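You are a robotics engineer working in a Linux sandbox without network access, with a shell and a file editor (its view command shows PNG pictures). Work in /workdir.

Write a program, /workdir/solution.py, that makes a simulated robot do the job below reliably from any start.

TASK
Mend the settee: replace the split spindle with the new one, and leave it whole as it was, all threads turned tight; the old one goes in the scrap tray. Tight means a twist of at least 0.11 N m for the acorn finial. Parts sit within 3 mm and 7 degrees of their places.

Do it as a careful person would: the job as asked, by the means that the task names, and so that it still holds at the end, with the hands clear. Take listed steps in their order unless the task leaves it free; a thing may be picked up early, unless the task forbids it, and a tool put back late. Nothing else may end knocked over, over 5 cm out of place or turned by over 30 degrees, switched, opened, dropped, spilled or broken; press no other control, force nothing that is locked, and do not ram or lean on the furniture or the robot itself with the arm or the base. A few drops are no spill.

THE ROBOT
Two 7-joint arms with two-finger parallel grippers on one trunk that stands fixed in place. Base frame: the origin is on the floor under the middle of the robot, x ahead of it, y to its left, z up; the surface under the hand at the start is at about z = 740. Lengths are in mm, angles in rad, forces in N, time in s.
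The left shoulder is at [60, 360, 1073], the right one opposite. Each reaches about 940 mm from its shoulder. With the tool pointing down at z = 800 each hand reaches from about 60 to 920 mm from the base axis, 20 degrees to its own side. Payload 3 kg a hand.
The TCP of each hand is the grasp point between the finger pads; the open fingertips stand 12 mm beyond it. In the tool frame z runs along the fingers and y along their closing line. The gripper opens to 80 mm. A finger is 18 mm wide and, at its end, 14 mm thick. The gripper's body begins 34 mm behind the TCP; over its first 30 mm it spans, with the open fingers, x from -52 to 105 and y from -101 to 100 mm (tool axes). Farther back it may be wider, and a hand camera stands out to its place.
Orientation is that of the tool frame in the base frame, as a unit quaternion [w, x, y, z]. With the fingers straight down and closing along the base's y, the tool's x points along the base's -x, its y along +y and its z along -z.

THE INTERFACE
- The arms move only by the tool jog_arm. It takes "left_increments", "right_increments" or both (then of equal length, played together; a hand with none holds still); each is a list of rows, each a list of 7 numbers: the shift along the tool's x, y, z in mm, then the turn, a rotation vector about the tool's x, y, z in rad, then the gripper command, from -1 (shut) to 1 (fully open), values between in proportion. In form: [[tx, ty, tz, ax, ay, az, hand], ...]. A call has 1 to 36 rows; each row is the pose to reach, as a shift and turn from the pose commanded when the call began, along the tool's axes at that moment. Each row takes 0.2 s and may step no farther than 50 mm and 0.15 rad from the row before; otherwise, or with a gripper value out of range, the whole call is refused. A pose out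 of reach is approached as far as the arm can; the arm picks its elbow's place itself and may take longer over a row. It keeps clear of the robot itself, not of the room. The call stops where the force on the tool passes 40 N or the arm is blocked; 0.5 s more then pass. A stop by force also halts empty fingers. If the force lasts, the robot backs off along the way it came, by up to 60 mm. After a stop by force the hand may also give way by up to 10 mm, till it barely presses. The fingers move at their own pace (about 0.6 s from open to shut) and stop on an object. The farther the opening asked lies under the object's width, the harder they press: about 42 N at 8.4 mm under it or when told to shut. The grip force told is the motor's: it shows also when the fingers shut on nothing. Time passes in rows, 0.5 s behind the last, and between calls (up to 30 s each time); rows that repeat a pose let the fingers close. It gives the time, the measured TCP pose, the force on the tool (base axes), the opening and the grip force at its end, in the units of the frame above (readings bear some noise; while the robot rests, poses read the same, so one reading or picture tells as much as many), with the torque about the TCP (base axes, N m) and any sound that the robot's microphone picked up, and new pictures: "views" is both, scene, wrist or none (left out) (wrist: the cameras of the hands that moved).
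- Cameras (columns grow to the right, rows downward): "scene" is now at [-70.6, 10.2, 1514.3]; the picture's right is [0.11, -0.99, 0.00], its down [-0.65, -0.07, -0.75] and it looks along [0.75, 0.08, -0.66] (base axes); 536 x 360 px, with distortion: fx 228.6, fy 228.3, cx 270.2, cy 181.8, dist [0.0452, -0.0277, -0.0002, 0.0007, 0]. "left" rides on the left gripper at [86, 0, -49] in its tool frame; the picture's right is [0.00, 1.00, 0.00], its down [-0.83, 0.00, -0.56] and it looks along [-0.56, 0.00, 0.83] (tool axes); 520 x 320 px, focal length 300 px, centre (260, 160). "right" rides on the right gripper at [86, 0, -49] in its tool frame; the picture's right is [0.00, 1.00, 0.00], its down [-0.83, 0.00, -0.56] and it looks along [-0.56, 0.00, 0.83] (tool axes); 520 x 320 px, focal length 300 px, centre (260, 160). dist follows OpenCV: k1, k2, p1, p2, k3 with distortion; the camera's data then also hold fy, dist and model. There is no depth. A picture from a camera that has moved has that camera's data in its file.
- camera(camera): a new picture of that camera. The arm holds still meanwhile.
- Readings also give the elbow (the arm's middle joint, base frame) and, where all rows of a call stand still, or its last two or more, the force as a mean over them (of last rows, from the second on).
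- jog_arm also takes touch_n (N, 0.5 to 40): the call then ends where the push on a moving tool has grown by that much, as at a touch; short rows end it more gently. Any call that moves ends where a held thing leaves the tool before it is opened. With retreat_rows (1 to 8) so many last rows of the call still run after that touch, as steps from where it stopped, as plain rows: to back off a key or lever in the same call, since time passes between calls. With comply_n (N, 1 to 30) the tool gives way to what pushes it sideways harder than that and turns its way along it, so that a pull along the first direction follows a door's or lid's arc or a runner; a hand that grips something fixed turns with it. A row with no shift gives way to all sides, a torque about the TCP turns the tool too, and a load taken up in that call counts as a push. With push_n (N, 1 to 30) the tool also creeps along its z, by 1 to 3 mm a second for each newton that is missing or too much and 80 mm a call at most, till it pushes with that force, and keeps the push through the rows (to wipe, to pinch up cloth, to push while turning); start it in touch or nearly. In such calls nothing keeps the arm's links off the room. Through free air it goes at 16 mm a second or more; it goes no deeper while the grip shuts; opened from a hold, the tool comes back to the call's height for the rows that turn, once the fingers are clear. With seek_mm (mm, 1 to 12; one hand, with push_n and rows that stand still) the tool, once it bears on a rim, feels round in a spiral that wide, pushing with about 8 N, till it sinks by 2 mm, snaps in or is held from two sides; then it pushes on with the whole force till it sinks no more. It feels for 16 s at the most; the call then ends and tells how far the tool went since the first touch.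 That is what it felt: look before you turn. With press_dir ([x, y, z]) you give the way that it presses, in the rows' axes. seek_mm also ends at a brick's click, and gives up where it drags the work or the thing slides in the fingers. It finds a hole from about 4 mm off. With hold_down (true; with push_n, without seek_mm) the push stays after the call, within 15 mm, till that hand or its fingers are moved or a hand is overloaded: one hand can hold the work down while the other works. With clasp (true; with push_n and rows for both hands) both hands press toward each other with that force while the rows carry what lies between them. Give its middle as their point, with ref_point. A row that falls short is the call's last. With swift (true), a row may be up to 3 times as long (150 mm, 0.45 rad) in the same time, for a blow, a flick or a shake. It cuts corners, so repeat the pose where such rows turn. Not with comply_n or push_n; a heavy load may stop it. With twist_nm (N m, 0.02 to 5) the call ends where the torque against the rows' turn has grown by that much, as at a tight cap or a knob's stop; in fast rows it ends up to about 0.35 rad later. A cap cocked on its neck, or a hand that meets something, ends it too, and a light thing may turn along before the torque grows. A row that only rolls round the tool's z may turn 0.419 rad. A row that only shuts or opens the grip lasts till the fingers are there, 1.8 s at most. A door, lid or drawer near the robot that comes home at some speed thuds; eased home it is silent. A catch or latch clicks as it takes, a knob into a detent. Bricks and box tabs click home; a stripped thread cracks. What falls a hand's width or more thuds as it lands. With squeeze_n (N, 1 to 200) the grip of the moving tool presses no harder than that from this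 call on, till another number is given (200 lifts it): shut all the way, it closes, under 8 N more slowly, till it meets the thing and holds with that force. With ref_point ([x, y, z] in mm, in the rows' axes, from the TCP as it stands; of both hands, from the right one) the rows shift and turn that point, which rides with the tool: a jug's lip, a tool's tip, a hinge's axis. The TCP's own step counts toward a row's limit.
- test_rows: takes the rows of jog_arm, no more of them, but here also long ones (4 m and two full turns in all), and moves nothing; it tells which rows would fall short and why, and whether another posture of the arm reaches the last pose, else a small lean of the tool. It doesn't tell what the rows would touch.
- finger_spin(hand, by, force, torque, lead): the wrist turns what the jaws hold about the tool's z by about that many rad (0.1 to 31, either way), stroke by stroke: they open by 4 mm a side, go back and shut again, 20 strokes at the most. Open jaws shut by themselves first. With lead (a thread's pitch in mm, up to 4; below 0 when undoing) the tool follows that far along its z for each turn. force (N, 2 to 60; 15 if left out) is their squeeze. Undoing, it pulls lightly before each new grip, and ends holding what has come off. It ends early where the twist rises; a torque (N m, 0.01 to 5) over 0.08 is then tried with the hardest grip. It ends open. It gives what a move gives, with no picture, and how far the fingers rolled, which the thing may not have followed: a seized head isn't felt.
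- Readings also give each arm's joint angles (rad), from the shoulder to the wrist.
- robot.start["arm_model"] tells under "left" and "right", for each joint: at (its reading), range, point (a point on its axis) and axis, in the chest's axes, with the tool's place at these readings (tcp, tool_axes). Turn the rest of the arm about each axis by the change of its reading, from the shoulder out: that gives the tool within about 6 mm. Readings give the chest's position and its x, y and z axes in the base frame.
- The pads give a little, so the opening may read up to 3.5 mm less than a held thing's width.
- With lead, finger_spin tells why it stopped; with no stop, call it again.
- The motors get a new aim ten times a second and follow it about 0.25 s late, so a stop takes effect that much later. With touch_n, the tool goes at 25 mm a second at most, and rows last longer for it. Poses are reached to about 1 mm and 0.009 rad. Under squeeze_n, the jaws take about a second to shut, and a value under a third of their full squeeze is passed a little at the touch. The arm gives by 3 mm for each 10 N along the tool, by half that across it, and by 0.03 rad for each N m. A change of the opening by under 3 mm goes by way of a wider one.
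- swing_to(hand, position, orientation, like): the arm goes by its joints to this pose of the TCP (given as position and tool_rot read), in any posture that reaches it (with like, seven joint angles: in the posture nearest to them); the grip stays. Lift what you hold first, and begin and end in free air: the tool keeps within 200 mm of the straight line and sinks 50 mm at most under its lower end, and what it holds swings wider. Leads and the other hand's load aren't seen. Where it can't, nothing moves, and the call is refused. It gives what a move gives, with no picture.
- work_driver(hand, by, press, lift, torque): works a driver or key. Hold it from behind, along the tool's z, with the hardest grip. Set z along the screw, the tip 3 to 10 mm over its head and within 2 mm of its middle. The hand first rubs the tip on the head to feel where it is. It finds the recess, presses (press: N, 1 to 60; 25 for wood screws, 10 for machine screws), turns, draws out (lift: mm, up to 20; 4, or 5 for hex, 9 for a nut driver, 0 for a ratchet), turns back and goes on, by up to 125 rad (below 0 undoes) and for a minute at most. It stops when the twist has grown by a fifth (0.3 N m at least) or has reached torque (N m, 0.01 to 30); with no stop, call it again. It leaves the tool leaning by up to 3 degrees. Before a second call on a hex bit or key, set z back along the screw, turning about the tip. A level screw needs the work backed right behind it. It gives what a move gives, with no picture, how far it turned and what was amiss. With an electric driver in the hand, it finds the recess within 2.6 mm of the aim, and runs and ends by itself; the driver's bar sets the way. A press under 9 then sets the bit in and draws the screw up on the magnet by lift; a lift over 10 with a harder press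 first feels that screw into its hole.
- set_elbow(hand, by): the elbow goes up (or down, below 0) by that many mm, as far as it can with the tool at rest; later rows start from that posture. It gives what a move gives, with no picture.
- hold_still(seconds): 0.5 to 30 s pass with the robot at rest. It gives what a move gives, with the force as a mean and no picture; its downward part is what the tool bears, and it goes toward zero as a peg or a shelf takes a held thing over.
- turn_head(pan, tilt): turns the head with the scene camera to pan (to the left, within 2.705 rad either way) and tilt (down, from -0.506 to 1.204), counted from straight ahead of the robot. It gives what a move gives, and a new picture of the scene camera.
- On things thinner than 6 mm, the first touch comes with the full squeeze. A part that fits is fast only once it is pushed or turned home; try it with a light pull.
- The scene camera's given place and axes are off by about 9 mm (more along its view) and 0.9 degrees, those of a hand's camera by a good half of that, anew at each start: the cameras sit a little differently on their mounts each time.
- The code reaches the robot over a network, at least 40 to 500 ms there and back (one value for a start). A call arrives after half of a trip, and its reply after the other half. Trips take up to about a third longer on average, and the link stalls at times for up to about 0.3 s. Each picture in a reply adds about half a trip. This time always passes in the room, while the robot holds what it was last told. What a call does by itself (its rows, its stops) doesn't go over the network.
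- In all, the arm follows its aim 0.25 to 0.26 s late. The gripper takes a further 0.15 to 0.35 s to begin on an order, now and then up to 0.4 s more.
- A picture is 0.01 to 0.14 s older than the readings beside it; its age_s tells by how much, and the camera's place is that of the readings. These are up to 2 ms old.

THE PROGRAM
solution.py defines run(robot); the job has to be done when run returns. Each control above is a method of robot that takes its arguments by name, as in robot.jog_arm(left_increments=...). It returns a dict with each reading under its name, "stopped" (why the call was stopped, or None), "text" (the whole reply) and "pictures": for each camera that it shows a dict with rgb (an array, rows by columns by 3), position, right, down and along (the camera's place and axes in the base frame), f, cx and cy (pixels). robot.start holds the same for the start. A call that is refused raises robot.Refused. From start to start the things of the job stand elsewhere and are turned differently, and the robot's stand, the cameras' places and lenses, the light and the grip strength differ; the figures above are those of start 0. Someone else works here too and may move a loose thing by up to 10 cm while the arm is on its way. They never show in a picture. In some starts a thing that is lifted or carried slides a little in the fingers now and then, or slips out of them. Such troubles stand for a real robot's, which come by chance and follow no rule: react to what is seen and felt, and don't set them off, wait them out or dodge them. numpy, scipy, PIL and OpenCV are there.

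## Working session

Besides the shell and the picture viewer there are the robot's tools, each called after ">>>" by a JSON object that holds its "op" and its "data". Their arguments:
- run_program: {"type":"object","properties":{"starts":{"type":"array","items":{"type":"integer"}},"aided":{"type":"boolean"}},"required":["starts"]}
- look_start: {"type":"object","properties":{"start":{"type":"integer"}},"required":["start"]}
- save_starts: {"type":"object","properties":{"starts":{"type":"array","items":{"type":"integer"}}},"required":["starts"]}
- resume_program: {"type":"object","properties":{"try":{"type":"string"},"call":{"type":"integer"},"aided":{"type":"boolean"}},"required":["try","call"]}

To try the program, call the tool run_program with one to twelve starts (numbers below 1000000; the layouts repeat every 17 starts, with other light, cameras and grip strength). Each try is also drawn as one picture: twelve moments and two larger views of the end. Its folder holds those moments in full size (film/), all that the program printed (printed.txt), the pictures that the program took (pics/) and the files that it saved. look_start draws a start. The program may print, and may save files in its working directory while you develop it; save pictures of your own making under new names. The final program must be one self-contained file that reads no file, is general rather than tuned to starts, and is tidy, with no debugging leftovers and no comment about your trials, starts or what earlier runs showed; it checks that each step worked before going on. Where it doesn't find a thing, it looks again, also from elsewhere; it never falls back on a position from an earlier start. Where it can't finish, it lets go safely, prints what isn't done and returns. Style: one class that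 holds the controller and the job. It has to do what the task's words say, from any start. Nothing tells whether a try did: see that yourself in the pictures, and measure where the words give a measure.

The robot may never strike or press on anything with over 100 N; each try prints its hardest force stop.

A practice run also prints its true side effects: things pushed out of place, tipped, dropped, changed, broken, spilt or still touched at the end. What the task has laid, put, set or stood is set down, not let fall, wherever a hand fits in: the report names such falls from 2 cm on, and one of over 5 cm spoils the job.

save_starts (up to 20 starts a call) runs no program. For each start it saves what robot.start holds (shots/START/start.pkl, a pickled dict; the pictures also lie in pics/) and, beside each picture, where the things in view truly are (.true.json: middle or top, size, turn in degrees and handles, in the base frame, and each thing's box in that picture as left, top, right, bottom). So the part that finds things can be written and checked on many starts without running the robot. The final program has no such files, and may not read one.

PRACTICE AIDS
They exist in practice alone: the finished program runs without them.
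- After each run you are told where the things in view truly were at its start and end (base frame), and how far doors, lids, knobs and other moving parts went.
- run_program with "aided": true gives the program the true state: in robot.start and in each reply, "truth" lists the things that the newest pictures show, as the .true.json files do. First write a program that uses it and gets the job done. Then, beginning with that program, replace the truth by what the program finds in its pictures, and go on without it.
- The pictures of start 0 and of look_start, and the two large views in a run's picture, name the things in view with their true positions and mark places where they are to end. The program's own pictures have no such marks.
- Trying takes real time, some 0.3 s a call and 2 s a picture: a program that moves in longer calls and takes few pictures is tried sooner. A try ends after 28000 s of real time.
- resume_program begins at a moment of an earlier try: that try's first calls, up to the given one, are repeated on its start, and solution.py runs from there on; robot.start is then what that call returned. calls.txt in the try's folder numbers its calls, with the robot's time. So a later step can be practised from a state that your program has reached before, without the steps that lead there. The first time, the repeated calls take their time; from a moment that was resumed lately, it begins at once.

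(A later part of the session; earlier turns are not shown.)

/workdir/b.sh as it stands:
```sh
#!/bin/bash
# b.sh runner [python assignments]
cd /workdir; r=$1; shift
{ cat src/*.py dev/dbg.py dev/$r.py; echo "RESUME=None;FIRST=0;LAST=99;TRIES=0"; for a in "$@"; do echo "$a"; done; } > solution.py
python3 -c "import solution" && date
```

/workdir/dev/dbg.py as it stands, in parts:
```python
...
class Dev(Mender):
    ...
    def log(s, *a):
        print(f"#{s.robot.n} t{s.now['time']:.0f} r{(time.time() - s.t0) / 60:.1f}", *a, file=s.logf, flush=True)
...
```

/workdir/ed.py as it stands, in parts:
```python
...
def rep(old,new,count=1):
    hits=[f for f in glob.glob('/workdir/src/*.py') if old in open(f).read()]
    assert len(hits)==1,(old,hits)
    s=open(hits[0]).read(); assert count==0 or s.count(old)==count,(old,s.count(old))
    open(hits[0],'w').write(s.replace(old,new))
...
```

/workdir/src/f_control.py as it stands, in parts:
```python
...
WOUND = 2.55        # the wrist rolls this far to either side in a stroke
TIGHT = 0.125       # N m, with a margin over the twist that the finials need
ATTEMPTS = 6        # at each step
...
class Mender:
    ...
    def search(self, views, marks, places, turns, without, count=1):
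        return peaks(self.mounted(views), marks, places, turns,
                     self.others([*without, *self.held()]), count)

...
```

```bash
cd /workdir; python3 - <<'E'
import re,glob,numpy as np
for f in sorted(glob.glob('runs/024_*/log.txt')):
    out=[]
    for l in open(f):
        m=re.search(r'^(#\d+).*TRUE in hand (.*?) \[(.*?)\] tilt (\S+) est \[(.*?)\] tilt (\S+)',l)
        if m:
            a=np.array(m[3].split(),float); b=np.array(m[5].split(),float)
            if 'finial' in m[2]: out.append(f"{m[1]} F{(a-b).round(0)} t{m[4]}/{m[6]}")
            elif np.linalg.norm(a-b)>3.2 or abs(float(m[4])-float(m[6]))>3: out.append(f"{m[1]} {m[2]} {(a-b).round(0)} t{m[4]}/{m[6]}")
    print(f[9:16],' | '.join(out).replace('.]',']').replace('. ',' ').replace('  ',' '))
E
grep -h "refit" runs/024_*/log.txt | grep -o "split spindle \[[^]]*\] r\[[^]]*\] m[0-9./]*" | head -30
```

```text
start17 #103 F[-1 0 3] t0/0.1 | #245 F[ 1 -0 2] t1/0.2 | #250 F[ 2 -1 1] t1/0.5
start18 
start19 #85 F[-0 0 1] t0/0.3 | #239 F[-0 -0 1] t0/0.0 | #241 F[ 0 -0 1] t0/0.3
start20 #82 F[0 0 2] t0/0.2 | #215 F[0 0 2] t0/0.0 | #218 F[-0 -0 2] t1/0.2
start21 
start23 #87 F[-0 -0 2] t0/0.1 | #316 F[-1 0 1] t0/0.1 | #319 F[ 1 -0 0] t1/0.2
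start24 #82 F[0 0 2] t0/0.3 | #231 F[-2 -0 2] t1/0.1 | #235 F[-0 0 1] t1/0.2
start25 #84 F[1 0 1] t0/0.1 | #205 F[-0 0 2] t1/0.2 | #210 F[1 0 0] t1/0.3
start27 #378 F[-0 0 0] t0/0.2 | #382 F[-1 -0 1] t1/0.1
start29 #103 F[-1 0 2] t0/0.1 | #232 F[-1 0 0] t0/0.2 | #236 F[-0 -0 1] t1/0.3
start30 #86 F[-1 0 1] t0/0.1 | #130 split spindle [1 0 4] t61/59.8 | #242 F[ 0 -0 1] t1/0.1 | #247 F[ 0 -0 2] t1/0.3
start32 #88 F[-0 -0 1] t0/0.2 | #242 F[ 0 0 -0] t0/0.3 | #247 F[ 1 -1 -1] t1/0.2
split spindle [2.8 0.8 6. ] r[ 114.1 -114.3  -24.3] m0.82/35
split spindle [ 681.3 -152.8  753. ] r[-17.7  88.7  17.7] m0.59/59
split spindle [ 715.  -128.3  774.1] r[0. 0. 0.] m0.08/59
split spindle [1.  0.4 6.6] r[127.9 -99.6 -28.8] m0.86/32
split spindle [ 601.2 -157.3  752. ] r[ 1.2 90.  -1.2] m0.78/44
split spindle [ 575.9 -154.4  773.1] r[0. 0. 0.] m0.00/42
split spindle [-1.3 -0.3  5.2] r[ 102.1 -131.6  -14.5] m0.88/37
split spindle [ 675.3 -125.5  751.3] r[-83.1  59.1  83.1] m0.78/58
split spindle [ 686.2 -153.5  773.3] r[0. 0. 0.] m0.00/45
split spindle [ 0.8 -0.1  6.2] r[ 113.6 -113.8  -24.6] m0.85/34
split spindle [ 688.2 -319.5  751.3] r[-69.7  69.   69.7] m0.85/67
split spindle [ 689.2 -287.   773. ] r[0. 0. 0.] m0.00/43
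split spindle [ 2.3 -0.2  5.2] r[  97.5 -125.1  -22. ] m0.84/32
split spindle [ 685.4 -216.4  751.5] r[-71.5  67.9  71.5] m0.82/51
split spindle [ 691.9 -248.4  772.9] r[0. 0. 0.] m0.10/37
split spindle [ 1.9 -0.1  5.3] r[  80.3 -136.6  -17.4] m0.70/35
split spindle [ 590.9 -256.9  750.9] r[-72.4  67.2  72.4] m0.91/69
split spindle [ 593.3 -224.8  772.9] r[0. 0. 0.] m0.00/22
split spindle [2.7 0.8 4.3] r[  80.6 -135.4  -17.7] m0.82/35
split spindle [ 487.4 -119.1  751.2] r[-71.2  68.   71.2] m0.85/63
split spindle [ 491.6 -148.   772.3] r[0. 0. 0.] m0.00/32
split spindle [1.7 0.5 5.6] r[ 113.6 -113.9  -25.3] m0.76/32
split spindle [ 591.9 -213.3  750.4] r[-85.4  57.2  85.4] m0.80/65
split spindle [ 581.3 -184.8  772.2] r[0. 0. 0.] m0.00/39
split spindle [ 5.5 -0.1  8.2] r[  80.4 -134.7  -18.1] m0.32/33
split spindle [ 590.  -300.2  752.7] r[-0.3 90.   0.3] m0.78/64
split spindle [ 564.5 -298.8  772.9] r[0. 0. 0.] m0.02/41
split spindle [ 0.5 -0.2  5.7] r[  80.  -135.4  -17.6] m0.89/39
split spindle [ 507.6 -111.6  750.4] r[-103.6   38.4  103.6] m0.82/62
split spindle [488.8 -90.2 772.3] r[0. 0. 0.] m0.00/37
```

```bash
cd /workdir; python3 - <<'E'
from ed import *
rep("TIGHT = 0.125 ","TIGHT = 0.135 ")
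E
./b.sh r_steps TRIES=4
```

```text
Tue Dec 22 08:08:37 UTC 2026
```

>>> {"op": "run_program", "data": {"starts": [34,35,38,39,40,43,44,45,46,48,49,50], "aided": true}}

```text
start 34: the program ran to its end; ended at 711 s after 347 calls; force stops 0; side effects: none; picture: runs/026_start34/film.png
truly, at the start (base frame, mm): settee seat middle [683.0, 81.0, 851.0], turned -59.0 degrees; long back rod middle [685.0, 156.0, 878.0], turned -59.0 degrees; long back rod middle [706.0, 120.0, 878.0], turned -59.0 degrees; long back rod middle [728.0, 84.0, 878.0], turned -59.0 degrees; long back rod middle [749.0, 48.0, 878.0], turned -59.0 degrees; spindle middle [595.0, 151.0, 847.0], turned -59.0 degrees; spindle middle [642.0, 327.0, 774.0], turned 174.0 degrees; arm rest middle [629.0, 172.0, 876.0], turned -59.0 degrees; post bobbin middle [663.0, 192.0, 907.0], turned -59.0 degrees; arm rest middle [736.0, -9.0, 876.0], turned -59.0 degrees; post bobbin middle [771.0, 12.0, 907.0], turned -59.0 degrees; crest rail middle [717.0, 102.0, 943.0], turned -59.0 degrees; acorn finial middle [663.0, 192.0, 972.0], turned -59.0 degrees; acorn finial middle [771.0, 12.0, 972.0], turned -59.0 degrees; split spindle middle [702.0, -29.0, 847.0], turned -59.0 degrees; doll scrap tray top [690.0, -150.0, 744.0], turned -90.0 degrees
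truly, at the end (base frame, mm): settee seat middle [662.0, 76.0, 851.0], turned -68.0 degrees; long back rod middle [676.0, 149.0, 878.0], turned -68.0 degrees; long back rod middle [692.0, 110.0, 878.0], turned -68.0 degrees; long back rod middle [707.0, 71.0, 878.0], turned -68.0 degrees; long back rod middle [723.0, 32.0, 878.0], turned -68.0 degrees; spindle middle [586.0, 158.0, 847.0], turned -68.0 degrees; spindle middle [665.0, -37.0, 847.0], turned -7.0 degrees; arm rest middle [623.0, 173.0, 876.0], turned -68.0 degrees; post bobbin middle [660.0, 188.0, 907.0], turned -69.0 degrees; arm rest middle [702.0, -21.0, 876.0], turned -68.0 degrees; post bobbin middle [738.0, -7.0, 907.0], turned -57.0 degrees; crest rail middle [699.0, 91.0, 943.0], turned -68.0 degrees; acorn finial middle [660.0, 188.0, 972.0], turned -68.0 degrees; acorn finial middle [739.0, -7.0, 972.0], turned 101.0 degrees; split spindle middle [682.0, -157.0, 754.0], turned 113.0 degrees; doll scrap tray top [691.0, -150.0, 744.0], turned -90.0 degrees
The settee is mended.
calls 347 pics 60 time 710.8

start 35: the program ran to its end; ended at 654 s after 343 calls; force stops 0; side effects: none; picture: runs/026_start35/film.png
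truly, at the start (base frame, mm): settee seat middle [646.0, 84.0, 851.0], turned -58.0 degrees; long back rod middle [646.0, 159.0, 878.0], turned -58.0 degrees; long back rod middle [668.0, 123.0, 878.0], turned -58.0 degrees; long back rod middle [691.0, 88.0, 878.0], turned -58.0 degrees; long back rod middle [713.0, 52.0, 878.0], turned -58.0 degrees; spindle middle [556.0, 151.0, 847.0], turned -58.0 degrees; spindle middle [453.0, 132.0, 774.0], turned -48.0 degrees; arm rest middle [590.0, 173.0, 876.0], turned -58.0 degrees; post bobbin middle [623.0, 194.0, 907.0], turned -58.0 degrees; arm rest middle [702.0, -5.0, 876.0], turned -58.0 degrees; post bobbin middle [736.0, 17.0, 907.0], turned -58.0 degrees; crest rail middle [679.0, 105.0, 943.0], turned -58.0 degrees; acorn finial middle [623.0, 194.0, 972.0], turned -58.0 degrees; acorn finial middle [736.0, 17.0, 972.0], turned -58.0 degrees; split spindle middle [668.0, -26.0, 847.0], turned -58.0 degrees; doll scrap tray top [590.0, -150.0, 744.0], turned -90.0 degrees
truly, at the end (base frame, mm): settee seat middle [645.0, 86.0, 851.0], turned -63.0 degrees; long back rod middle [653.0, 160.0, 878.0], turned -64.0 degrees; long back rod middle [672.0, 123.0, 878.0], turned -63.0 degrees; long back rod middle [690.0, 85.0, 878.0], turned -63.0 degrees; long back rod middle [709.0, 48.0, 878.0], turned -63.0 degrees; spindle middle [563.0, 162.0, 847.0], turned -63.0 degrees; spindle middle [657.0, -26.0, 847.0], turned 113.0 degrees; arm rest middle [598.0, 180.0, 876.0], turned -63.0 degrees; post bobbin middle [634.0, 198.0, 907.0], turned -64.0 degrees; arm rest middle [692.0, -8.0, 876.0], turned -63.0 degrees; post bobbin middle [728.0, 10.0, 907.0], turned -72.0 degrees; crest rail middle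 [681.0, 104.0, 943.0], turned -63.0 degrees; acorn finial middle [634.0, 198.0, 972.0], turned -62.0 degrees; acorn finial middle [728.0, 10.0, 972.0], turned 40.0 degrees; split spindle middle [585.0, -157.0, 754.0], turned 113.0 degrees; doll scrap tray top [590.0, -150.0, 744.0], turned -90.0 degrees
The settee is mended.
calls 343 pics 60 time 653.7

start 38: the program ran to its end; ended at 648 s after 345 calls; force stops 0; side effects: none; picture: runs/026_start38/film.png
truly, at the start (base frame, mm): settee seat middle [477.0, 6.0, 851.0], turned -90.0 degrees; long back rod middle [517.0, 68.0, 878.0], turned -90.0 degrees; long back rod middle [517.0, 26.0, 878.0], turned -90.0 degrees; long back rod middle [516.0, -16.0, 878.0], turned -90.0 degrees; long back rod middle [516.0, -58.0, 878.0], turned -90.0 degrees; spindle middle [437.0, 111.0, 847.0], turned -90.0 degrees; spindle middle [687.0, 78.0, 774.0], turned 32.0 degrees; arm rest middle [477.0, 111.0, 876.0], turned -90.0 degrees; post bobbin middle [517.0, 110.0, 907.0], turned -90.0 degrees; arm rest middle [476.0, -99.0, 876.0], turned -90.0 degrees; post bobbin middle [516.0, -100.0, 907.0], turned -90.0 degrees; crest rail middle [516.0, 5.0, 943.0], turned -90.0 degrees; acorn finial middle [517.0, 110.0, 972.0], turned -90.0 degrees; acorn finial middle [516.0, -100.0, 972.0], turned -90.0 degrees; split spindle middle [436.0, -99.0, 847.0], turned -90.0 degrees; doll scrap tray top [693.0, -96.0, 744.0], turned -31.0 degrees
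truly, at the end (base frame, mm): settee seat middle [481.0, 7.0, 851.0], turned -91.0 degrees; long back rod middle [522.0, 69.0, 878.0], turned -90.0 degrees; long back rod middle [521.0, 27.0, 878.0], turned -90.0 degrees; long back rod middle [521.0, -15.0, 878.0], turned -89.0 degrees; long back rod middle [520.0, -56.0, 878.0], turned -89.0 degrees; spindle middle [442.0, 112.0, 847.0], turned -90.0 degrees; spindle middle [440.0, -98.0, 847.0], turned -157.0 degrees; arm rest middle [482.0, 112.0, 876.0], turned -91.0 degrees; post bobbin middle [522.0, 111.0, 907.0], turned -92.0 degrees; arm rest middle [480.0, -98.0, 876.0], turned -91.0 degrees; post bobbin middle [520.0, -99.0, 907.0], turned -82.0 degrees; crest rail middle [521.0, 6.0, 943.0], turned -91.0 degrees; acorn finial middle [522.0, 111.0, 972.0], turned -91.0 degrees; acorn finial middle [520.0, -99.0, 972.0], turned -5.0 degrees; split spindle middle [684.0, -103.0, 754.0], turned 155.0 degrees; doll scrap tray top [693.0, -95.0, 744.0], turned -32.0 degrees
Trying to put the arm rest back: the right arm rest is not where it was
The settee is mended.
calls 345 pics 60 time 648.1

start 39: the program ran to its end; ended at 610 s after 332 calls; force stops 0; side effects: none; picture: runs/026_start39/film.png
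truly, at the start (base frame, mm): settee seat middle [586.0, 14.0, 851.0], turned -80.0 degrees; long back rod middle [614.0, 83.0, 878.0], turned -80.0 degrees; long back rod middle [621.0, 42.0, 878.0], turned -80.0 degrees; long back rod middle [629.0, 1.0, 878.0], turned -80.0 degrees; long back rod middle [636.0, -41.0, 878.0], turned -80.0 degrees; spindle middle [528.0, 110.0, 847.0], turned -80.0 degrees; spindle middle [626.0, 168.0, 774.0], turned 12.0 degrees; arm rest middle [567.0, 117.0, 876.0], turned -80.0 degrees; post bobbin middle [606.0, 125.0, 907.0], turned -80.0 degrees; arm rest middle [605.0, -89.0, 876.0], turned -80.0 degrees; post bobbin middle [644.0, -82.0, 907.0], turned -80.0 degrees; crest rail middle [625.0, 21.0, 943.0], turned -80.0 degrees; acorn finial middle [606.0, 125.0, 972.0], turned -80.0 degrees; acorn finial middle [644.0, -82.0, 972.0], turned -80.0 degrees; split spindle middle [565.0, -96.0, 847.0], turned -80.0 degrees; doll scrap tray top [640.0, -200.0, 744.0], turned -90.0 degrees
truly, at the end (base frame, mm): settee seat middle [589.0, 19.0, 851.0], turned -81.0 degrees; long back rod middle [619.0, 87.0, 878.0], turned -81.0 degrees; long back rod middle [626.0, 46.0, 878.0], turned -80.0 degrees; long back rod middle [632.0, 4.0, 878.0], turned -81.0 degrees; long back rod middle [639.0, -37.0, 878.0], turned -81.0 degrees; spindle middle [533.0, 116.0, 847.0], turned -80.0 degrees; spindle middle [566.0, -92.0, 847.0], turned 134.0 degrees; arm rest middle [572.0, 122.0, 876.0], turned -80.0 degrees; post bobbin middle [612.0, 129.0, 907.0], turned -82.0 degrees; arm rest middle [606.0, -85.0, 876.0], turned -81.0 degrees; post bobbin middle [645.0, -79.0, 907.0], turned -76.0 degrees; crest rail middle [628.0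, 25.0, 943.0], turned -81.0 degrees; acorn finial middle [612.0, 129.0, 972.0], turned -79.0 degrees; acorn finial middle [645.0, -79.0, 972.0], turned -22.0 degrees; split spindle middle [639.0, -210.0, 754.0], turned 158.0 degrees; doll scrap tray top [641.0, -199.0, 744.0], turned -90.0 degrees
The settee is mended.
calls 332 pics 57 time 609.9

start 40: the program ran to its end; ended at 597 s after 346 calls; force stops 0; side effects: none; picture: runs/026_start40/film.png
truly, at the start (base frame, mm): settee seat middle [665.0, -85.0, 851.0], turned -115.0 degrees; long back rod middle [728.0, -45.0, 878.0], turned -115.0 degrees; long back rod middle [710.0, -83.0, 878.0], turned -115.0 degrees; long back rod middle [693.0, -121.0, 878.0], turned -115.0 degrees; long back rod middle [675.0, -159.0, 878.0], turned -115.0 degrees; spindle middle [673.0, 27.0, 847.0], turned -115.0 degrees; spindle middle [520.0, -95.0, 774.0], turned -162.0 degrees; arm rest middle [710.0, 10.0, 876.0], turned -115.0 degrees; post bobbin middle [746.0, -7.0, 907.0], turned -115.0 degrees; arm rest middle [621.0, -181.0, 876.0], turned -115.0 degrees; post bobbin middle [657.0, -197.0, 907.0], turned -115.0 degrees; crest rail middle [701.0, -102.0, 943.0], turned -115.0 degrees; acorn finial middle [746.0, -7.0, 972.0], turned -115.0 degrees; acorn finial middle [657.0, -197.0, 972.0], turned -115.0 degrees; split spindle middle [585.0, -164.0, 847.0], turned -115.0 degrees; doll scrap tray top [682.0, -310.0, 744.0], turned 162.0 degrees
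truly, at the end (base frame, mm): settee seat middle [666.0, -81.0, 851.0], turned -110.0 degrees; long back rod middle [725.0, -35.0, 878.0], turned -109.0 degrees; long back rod middle [711.0, -74.0, 878.0], turned -110.0 degrees; long back rod middle [697.0, -114.0, 878.0], turned -110.0 degrees; long back rod middle [683.0, -153.0, 878.0], turned -110.0 degrees; spindle middle [664.0, 32.0, 847.0], turned -109.0 degrees; spindle middle [594.0, -166.0, 847.0], turned 157.0 degrees; arm rest middle [702.0, 18.0, 876.0], turned -109.0 degrees; post bobbin middle [739.0, 5.0, 907.0], turned -110.0 degrees; arm rest middle [631.0, -180.0, 876.0], turned -110.0 degrees; post bobbin middle [669.0, -193.0, 907.0], turned -101.0 degrees; crest rail middle [704.0, -94.0, 943.0], turned -110.0 degrees; acorn finial middle [739.0, 5.0, 972.0], turned -108.0 degrees; acorn finial middle [669.0, -193.0, 972.0], turned 61.0 degrees; split spindle middle [690.0, -319.0, 753.0], turned -180.0 degrees; doll scrap tray top [682.0, -310.0, 744.0], turned 162.0 degrees
The settee is mended.
calls 346 pics 60 time 597.0

start 43: the program ran to its end; ended at 722 s after 338 calls; force stops 0; side effects: none; picture: runs/026_start43/film.png
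truly, at the start (base frame, mm): settee seat middle [609.0, -57.0, 851.0], turned -81.0 degrees; long back rod middle [639.0, 11.0, 878.0], turned -81.0 degrees; long back rod middle [645.0, -30.0, 878.0], turned -81.0 degrees; long back rod middle [651.0, -72.0, 878.0], turned -81.0 degrees; long back rod middle [658.0, -113.0, 878.0], turned -81.0 degrees; spindle middle [553.0, 41.0, 847.0], turned -81.0 degrees; spindle middle [749.0, 88.0, 774.0], turned -46.0 degrees; arm rest middle [593.0, 47.0, 876.0], turned -81.0 degrees; post bobbin middle [632.0, 53.0, 907.0], turned -81.0 degrees; arm rest middle [625.0, -161.0, 876.0], turned -81.0 degrees; post bobbin middle [664.0, -155.0, 907.0], turned -81.0 degrees; crest rail middle [648.0, -51.0, 943.0], turned -81.0 degrees; acorn finial middle [632.0, 53.0, 972.0], turned -81.0 degrees; acorn finial middle [664.0, -155.0, 972.0], turned -81.0 degrees; split spindle middle [585.0, -167.0, 847.0], turned -81.0 degrees; doll scrap tray top [640.0, -300.0, 744.0], turned -90.0 degrees
truly, at the end (base frame, mm): settee seat middle [607.0, -57.0, 851.0], turned -82.0 degrees; long back rod middle [638.0, 11.0, 878.0], turned -82.0 degrees; long back rod middle [644.0, -31.0, 878.0], turned -82.0 degrees; long back rod middle [649.0, -72.0, 878.0], turned -82.0 degrees; long back rod middle [655.0, -113.0, 878.0], turned -82.0 degrees; spindle middle [553.0, 42.0, 847.0], turned -82.0 degrees; spindle middle [582.0, -166.0, 847.0], turned 97.0 degrees; arm rest middle [593.0, 47.0, 876.0], turned -82.0 degrees; post bobbin middle [632.0, 53.0, 907.0], turned -84.0 degrees; arm rest middle [621.0, -160.0, 876.0], turned -82.0 degrees; post bobbin middle [661.0, -155.0, 907.0], turned -67.0 degrees; crest rail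 middle [646.0, -51.0, 943.0], turned -82.0 degrees; acorn finial middle [632.0, 53.0, 972.0], turned -80.0 degrees; acorn finial middle [661.0, -155.0, 972.0], turned -130.0 degrees; split spindle middle [641.0, -299.0, 754.0], turned -113.0 degrees; doll scrap tray top [640.0, -300.0, 744.0], turned -90.0 degrees
The settee is mended.
calls 338 pics 58 time 721.9

start 44: the program ran to its end; ended at 439 s after 238 calls; force stops 0; side effects: none; picture: runs/026_start44/film.png
truly, at the start (base frame, mm): settee seat middle [705.0, -91.0, 851.0], turned -111.0 degrees; long back rod middle [764.0, -46.0, 878.0], turned -111.0 degrees; long back rod middle [749.0, -86.0, 878.0], turned -111.0 degrees; long back rod middle [734.0, -125.0, 878.0], turned -111.0 degrees; long back rod middle [719.0, -164.0, 878.0], turned -111.0 degrees; spindle middle [705.0, 21.0, 847.0], turned -111.0 degrees; spindle middle [508.0, 105.0, 774.0], turned -165.0 degrees; arm rest middle [742.0, 7.0, 876.0], turned -111.0 degrees; post bobbin middle [779.0, -7.0, 907.0], turned -111.0 degrees; arm rest middle [667.0, -189.0, 876.0], turned -111.0 degrees; post bobbin middle [704.0, -203.0, 907.0], turned -111.0 degrees; crest rail middle [742.0, -105.0, 943.0], turned -111.0 degrees; acorn finial middle [779.0, -7.0, 972.0], turned -111.0 degrees; acorn finial middle [705.0, -203.0, 972.0], turned -111.0 degrees; split spindle middle [630.0, -175.0, 847.0], turned -111.0 degrees; doll scrap tray top [485.0, -122.0, 744.0], turned -171.0 degrees
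truly, at the end (base frame, mm): settee seat middle [683.0, -78.0, 851.0], turned -102.0 degrees; long back rod middle [735.0, -24.0, 878.0], turned -102.0 degrees; long back rod middle [727.0, -65.0, 878.0], turned -102.0 degrees; long back rod middle [718.0, -106.0, 878.0], turned -102.0 degrees; long back rod middle [710.0, -147.0, 878.0], turned -102.0 degrees; spindle middle [666.0, 33.0, 847.0], turned -102.0 degrees; spindle middle [623.0, -172.0, 847.0], turned -22.0 degrees; arm rest middle [705.0, 25.0, 876.0], turned -102.0 degrees; post bobbin middle [744.0, 17.0, 907.0], turned -102.0 degrees; arm rest middle [670.0, -213.0, 876.0], turned -51.0 degrees; post bobbin middle [701.0, -188.0, 907.0], turned -62.0 degrees; crest rail middle [722.0, -86.0, 943.0], turned -102.0 degrees; acorn finial middle [744.0, 17.0, 974.0], turned 121.0 degrees; acorn finial middle [667.0, -329.0, 757.0], turned 128.0 degrees; split spindle middle [487.0, -110.0, 754.0], turned 1.0 degrees; doll scrap tray top [485.0, -122.0, 744.0], turned -171.0 degrees
Trying to put the arm rest back: the right arm rest is not where it was
Trying to put the arm rest back: the right arm rest is not where it was
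Trying to put the arm rest back: the right arm rest is not where it was
Trying to put the arm rest back: the right arm rest is not where it was
Not done: put the arm rest back; press the crest rail down; screw the near finial on; tighten the far finial; put the settee back; check the settee
calls 238 pics 51 time 438.9

start 45: the program ran to its end; ended at 639 s after 339 calls; force stops 0; side effects: none; picture: runs/026_start45/film.png
truly, at the start (base frame, mm): settee seat middle [617.0, -30.0, 851.0], turned -111.0 degrees; long back rod middle [677.0, 14.0, 878.0], turned -111.0 degrees; long back rod middle [662.0, -25.0, 878.0], turned -111.0 degrees; long back rod middle [646.0, -64.0, 878.0], turned -111.0 degrees; long back rod middle [631.0, -103.0, 878.0], turned -111.0 degrees; spindle middle [618.0, 83.0, 847.0], turned -111.0 degrees; spindle middle [612.0, 146.0, 774.0], turned -168.0 degrees; arm rest middle [655.0, 68.0, 876.0], turned -111.0 degrees; post bobbin middle [692.0, 54.0, 907.0], turned -111.0 degrees; arm rest middle [578.0, -127.0, 876.0], turned -111.0 degrees; post bobbin middle [616.0, -142.0, 907.0], turned -111.0 degrees; crest rail middle [654.0, -44.0, 943.0], turned -111.0 degrees; acorn finial middle [692.0, 54.0, 972.0], turned -111.0 degrees; acorn finial middle [616.0, -142.0, 972.0], turned -111.0 degrees; split spindle middle [541.0, -113.0, 847.0], turned -111.0 degrees; doll scrap tray top [590.0, -250.0, 744.0], turned -90.0 degrees
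truly, at the end (base frame, mm): settee seat middle [616.0, -27.0, 851.0], turned -112.0 degrees; long back rod middle [677.0, 17.0, 878.0], turned -111.0 degrees; long back rod middle [661.0, -22.0, 878.0], turned -112.0 degrees; long back rod middle [645.0, -61.0, 878.0], turned -111.0 degrees; long back rod middle [630.0, -100.0, 878.0], turned -110.0 degrees; spindle middle [619.0, 85.0, 847.0], turned -112.0 degrees; spindle middle [540.0, -109.0, 847.0], turned -65.0 degrees; arm rest middle [655.0, 70.0, 876.0], turned -112.0 degrees; post bobbin middle [692.0, 56.0, 907.0], turned -113.0 degrees; arm rest middle [576.0, -124.0, 876.0], turned -112.0 degrees; post bobbin middle [614.0, -139.0, 907.0], turned -89.0 degrees; crest rail middle [653.0, -42.0, 943.0], turned -112.0 degrees; acorn finial middle [693.0, 56.0, 972.0], turned -109.0 degrees; acorn finial middle [614.0, -139.0, 972.0], turned -119.0 degrees; split spindle middle [597.0, -254.0, 753.0], turned -112.0 degrees; doll scrap tray top [590.0, -250.0, 744.0], turned -90.0 degrees
The settee is mended.
calls 339 pics 57 time 639.3

start 46: the program ran to its end; ended at 1829 s after 855 calls; force stops 0; side effects: none; picture: runs/026_start46/film.png
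truly, at the start (base frame, mm): settee seat middle [717.0, 12.0, 851.0], turned -126.0 degrees; long back rod middle [787.0, 39.0, 878.0], turned -126.0 degrees; long back rod middle [762.0, 5.0, 878.0], turned -126.0 degrees; long back rod middle [737.0, -29.0, 878.0], turned -126.0 degrees; long back rod middle [713.0, -63.0, 878.0], turned -126.0 degrees; spindle middle [747.0, 120.0, 847.0], turned -126.0 degrees; spindle middle [654.0, 256.0, 774.0], turned 155.0 degrees; arm rest middle [779.0, 97.0, 876.0], turned -126.0 degrees; post bobbin middle [811.0, 73.0, 907.0], turned -126.0 degrees; arm rest middle [656.0, -73.0, 876.0], turned -126.0 degrees; post bobbin middle [688.0, -97.0, 907.0], turned -126.0 degrees; crest rail middle [750.0, -12.0, 943.0], turned -126.0 degrees; acorn finial middle [811.0, 73.0, 972.0], turned -126.0 degrees; acorn finial middle [688.0, -97.0, 972.0], turned -126.0 degrees; split spindle middle [623.0, -50.0, 847.0], turned -126.0 degrees; doll scrap tray top [588.0, -211.0, 744.0], turned -28.0 degrees
truly, at the end (base frame, mm): settee seat middle [688.0, 8.0, 851.0], turned -117.0 degrees; long back rod middle [752.0, 46.0, 878.0], turned -117.0 degrees; long back rod middle [733.0, 9.0, 878.0], turned -117.0 degrees; long back rod middle [714.0, -29.0, 878.0], turned -117.0 degrees; long back rod middle [695.0, -66.0, 878.0], turned -117.0 degrees; spindle middle [699.0, 120.0, 847.0], turned -117.0 degrees; spindle middle [604.0, -67.0, 847.0], turned -114.0 degrees; arm rest middle [735.0, 102.0, 876.0], turned -117.0 degrees; post bobbin middle [770.0, 84.0, 907.0], turned -118.0 degrees; arm rest middle [640.0, -85.0, 876.0], turned -117.0 degrees; post bobbin middle [676.0, -103.0, 907.0], turned -102.0 degrees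; crest rail middle [723.0, -10.0, 943.0], turned -117.0 degrees; acorn finial middle [771.0, 84.0, 974.0], turned 107.0 degrees; acorn finial middle [516.0, -129.0, 755.0], turned 161.0 degrees; split spindle middle [591.0, -223.0, 754.0], turned -132.0 degrees; doll scrap tray top [588.0, -211.0, 744.0], turned -28.0 degrees
Trying to take the near finial off: stopped (right hand): the held thing left the tool; the commanded pose is now the measured one
Trying to take the near finial off: the right finial is nowhere to be seen
Trying to take the near finial off: the right finial is nowhere to be seen
Trying to screw the near finial on: the right finial is not where it was
Trying to screw the near finial on: no hand can get at the right finial
Trying to screw the near finial on: the right finial is nowhere to be seen
Trying to screw the near finial on: the right finial is nowhere to be seen
Not done: screw the near finial on; tighten the far finial; put the settee back; check the settee
calls 855 pics 334 time 1828.7

start 48: the program ran to its end; ended at 608 s after 344 calls; force stops 0; side effects: none; picture: runs/026_start48/film.png
truly, at the start (base frame, mm): settee seat middle [551.0, -113.0, 851.0], turned -122.0 degrees; long back rod middle [618.0, -81.0, 878.0], turned -122.0 degrees; long back rod middle [596.0, -117.0, 878.0], turned -122.0 degrees; long back rod middle [573.0, -152.0, 878.0], turned -122.0 degrees; long back rod middle [551.0, -188.0, 878.0], turned -122.0 degrees; spindle middle [573.0, -3.0, 847.0], turned -122.0 degrees; spindle middle [786.0, -8.0, 774.0], turned -153.0 degrees; arm rest middle [607.0, -24.0, 876.0], turned -122.0 degrees; post bobbin middle [640.0, -46.0, 907.0], turned -122.0 degrees; arm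 rest middle [494.0, -202.0, 876.0], turned -122.0 degrees; post bobbin middle [528.0, -223.0, 907.0], turned -122.0 degrees; crest rail middle [584.0, -135.0, 943.0], turned -122.0 degrees; acorn finial middle [641.0, -46.0, 972.0], turned -122.0 degrees; acorn finial middle [528.0, -223.0, 972.0], turned -122.0 degrees; split spindle middle [461.0, -181.0, 847.0], turned -122.0 degrees; doll scrap tray top [774.0, -243.0, 744.0], turned -155.0 degrees
truly, at the end (base frame, mm): settee seat middle [547.0, -108.0, 851.0], turned -122.0 degrees; long back rod middle [614.0, -76.0, 878.0], turned -122.0 degrees; long back rod middle [592.0, -111.0, 878.0], turned -122.0 degrees; long back rod middle [570.0, -147.0, 878.0], turned -121.0 degrees; long back rod middle [547.0, -182.0, 878.0], turned -124.0 degrees; spindle middle [570.0, 2.0, 847.0], turned -122.0 degrees; spindle middle [457.0, -175.0, 847.0], turned -67.0 degrees; arm rest middle [603.0, -19.0, 876.0], turned -122.0 degrees; post bobbin middle [637.0, -40.0, 907.0], turned -123.0 degrees; arm rest middle [491.0, -196.0, 876.0], turned -122.0 degrees; post bobbin middle [525.0, -218.0, 907.0], turned -127.0 degrees; crest rail middle [581.0, -129.0, 943.0], turned -122.0 degrees; acorn finial middle [637.0, -40.0, 972.0], turned -120.0 degrees; acorn finial middle [525.0, -218.0, 972.0], turned -34.0 degrees; split spindle middle [779.0, -248.0, 754.0], turned -157.0 degrees; doll scrap tray top [774.0, -242.0, 744.0], turned -155.0 degrees
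The settee is mended.
calls 344 pics 57 time 608.1

start 49: the program ran to its end; ended at 645 s after 321 calls; force stops 0; side effects: none; picture: runs/026_start49/film.png
truly, at the start (base frame, mm): settee seat middle [718.0, 10.0, 851.0], turned -104.0 degrees; long back rod middle [772.0, 61.0, 878.0], turned -104.0 degrees; long back rod middle [762.0, 20.0, 878.0], turned -104.0 degrees; long back rod middle [751.0, -20.0, 878.0], turned -104.0 degrees; long back rod middle [741.0, -61.0, 878.0], turned -104.0 degrees; spindle middle [704.0, 121.0, 847.0], turned -104.0 degrees; spindle middle [474.0, 177.0, 774.0], turned -61.0 degrees; arm rest middle [743.0, 111.0, 876.0], turned -104.0 degrees; post bobbin middle [782.0, 102.0, 907.0], turned -104.0 degrees; arm rest middle [692.0, -92.0, 876.0], turned -104.0 degrees; post bobbin middle [731.0, -102.0, 907.0], turned -104.0 degrees; crest rail middle [756.0, 0.0, 943.0], turned -104.0 degrees; acorn finial middle [782.0, 102.0, 972.0], turned -104.0 degrees; acorn finial middle [731.0, -102.0, 972.0], turned -104.0 degrees; split spindle middle [654.0, -83.0, 847.0], turned -104.0 degrees; doll scrap tray top [499.0, -106.0, 744.0], turned -137.0 degrees
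truly, at the end (base frame, mm): settee seat middle [719.0, 8.0, 851.0], turned -106.0 degrees; long back rod middle [774.0, 57.0, 878.0], turned -106.0 degrees; long back rod middle [763.0, 17.0, 878.0], turned -106.0 degrees; long back rod middle [751.0, -23.0, 878.0], turned -105.0 degrees; long back rod middle [739.0, -64.0, 878.0], turned -106.0 degrees; spindle middle [709.0, 119.0, 847.0], turned -105.0 degrees; spindle middle [651.0, -83.0, 847.0], turned 118.0 degrees; arm rest middle [747.0, 108.0, 876.0], turned -106.0 degrees; post bobbin middle [785.0, 98.0, 907.0], turned -105.0 degrees; arm rest middle [690.0, -93.0, 876.0], turned -106.0 degrees; post bobbin middle [728.0, -104.0, 907.0], turned -101.0 degrees; crest rail middle [757.0, -3.0, 943.0], turned -106.0 degrees; acorn finial middle [786.0, 98.0, 972.0], turned -102.0 degrees; acorn finial middle [728.0, -104.0, 972.0], turned 63.0 degrees; split spindle middle [506.0, -107.0, 754.0], turned -137.0 degrees; doll scrap tray top [499.0, -106.0, 744.0], turned -137.0 degrees
The settee is mended.
calls 321 pics 57 time 644.6

start 50: the program ran to its end; ended at 580 s after 323 calls; force stops 0; side effects: none; picture: runs/026_start50/film.png
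truly, at the start (base frame, mm): settee seat middle [531.0, -29.0, 851.0], turned -40.0 degrees; long back rod middle [509.0, 42.0, 878.0], turned -40.0 degrees; long back rod middle [541.0, 15.0, 878.0], turned -40.0 degrees; long back rod middle [573.0, -12.0, 878.0], turned -40.0 degrees; long back rod middle [605.0, -40.0, 878.0], turned -40.0 degrees; spindle middle [425.0, 8.0, 847.0], turned -40.0 degrees; spindle middle [765.0, 14.0, 774.0], turned -116.0 degrees; arm rest middle [451.0, 39.0, 876.0], turned -40.0 degrees; post bobbin middle [477.0, 69.0, 907.0], turned -40.0 degrees; arm rest middle [611.0, -97.0, 876.0], turned -40.0 degrees; post bobbin middle [637.0, -67.0, 907.0], turned -40.0 degrees; crest rail middle [557.0, 1.0, 943.0], turned -40.0 degrees; acorn finial middle [477.0, 69.0, 972.0], turned -40.0 degrees; acorn finial middle [637.0, -67.0, 972.0], turned -40.0 degrees; split spindle middle [585.0, -128.0, 847.0], turned -40.0 degrees; doll scrap tray top [559.0, -247.0, 744.0], turned 49.0 degrees
truly, at the end (base frame, mm): settee seat middle [525.0, -28.0, 851.0], turned -43.0 degrees; long back rod middle [506.0, 44.0, 878.0], turned -44.0 degrees; long back rod middle [537.0, 16.0, 878.0], turned -44.0 degrees; long back rod middle [567.0, -13.0, 878.0], turned -43.0 degrees; long back rod middle [598.0, -42.0, 878.0], turned -42.0 degrees; spindle middle [421.0, 15.0, 847.0], turned -43.0 degrees; spindle middle [574.0, -129.0, 847.0], turned -6.0 degrees; arm rest middle [448.0, 44.0, 876.0], turned -43.0 degrees; post bobbin middle [475.0, 73.0, 907.0], turned -44.0 degrees; arm rest middle [601.0, -99.0, 876.0], turned -43.0 degrees; post bobbin middle [628.0, -71.0, 907.0], turned -53.0 degrees; crest rail middle [552.0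, 1.0, 943.0], turned -43.0 degrees; acorn finial middle [476.0, 73.0, 972.0], turned -43.0 degrees; acorn finial middle [629.0, -71.0, 972.0], turned 53.0 degrees; split spindle middle [567.0, -251.0, 753.0], turned -137.0 degrees; doll scrap tray top [559.0, -247.0, 744.0], turned 49.0 degrees
The settee is mended.
calls 323 pics 57 time 579.6
```

```bash
cd /workdir && ls && wc -l src/*.py && cat b.sh && cat lg.sh && ls runs | tail -30
```

```text
b.sh
dev
ed.py
lg.sh
lib.py
mk.sh
old
pics
plan.py
rect.py
runs
shapefit.py
sheet.py
shots
solution.py
src
start0
t1.py
t2.py
t3.py
t4.py
t5.py
t6.py
t7.py
v
   19 src/a_head.py
   84 src/b_geom.py
  104 src/c_model.py
  245 src/d_vision.py
  102 src/e_arm.py
  325 src/f_control.py
  160 src/g_find.py
  278 src/h_handle.py
  284 src/i_steps.py
 1601 total
#!/bin/bash
# b.sh runner [python assignments]
cd /workdir; r=$1; shift
{ cat src/*.py dev/dbg.py dev/$r.py; echo "RESUME=None;FIRST=0;LAST=99;TRIES=0"; for a in "$@"; do echo "$a"; done; } > solution.py
python3 -c "import solution" && date
#!/bin/bash
# lg.sh run_dir from to [width]
awk -v a=$2 -v b=$3 '{n=substr($1,2)+0; if (n>=a && n<=b) print}' runs/$1/log.txt | sed -e 's/jog_arm //; s/ \[\]$//; s/force on the tool changed by as much as was asked/TOUCH/; s/  */ /g; s/\[ /[/g; s/ \]/]/g; s/, / /g; s/ r\[0\. 0\. 0\.\]//g' | cut -c1-${4:-200}
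023_start13
023_start4
023_start5
024_start17
024_start18
024_start19
024_start20
024_start21
024_start23
024_start24
024_start25
024_start27
024_start29
024_start30
024_start32
025_start18
025_start20
025_start21
026_start34
026_start35
026_start38
026_start39
026_start40
026_start43
026_start44
026_start45
026_start46
026_start48
026_start49
026_start50
```

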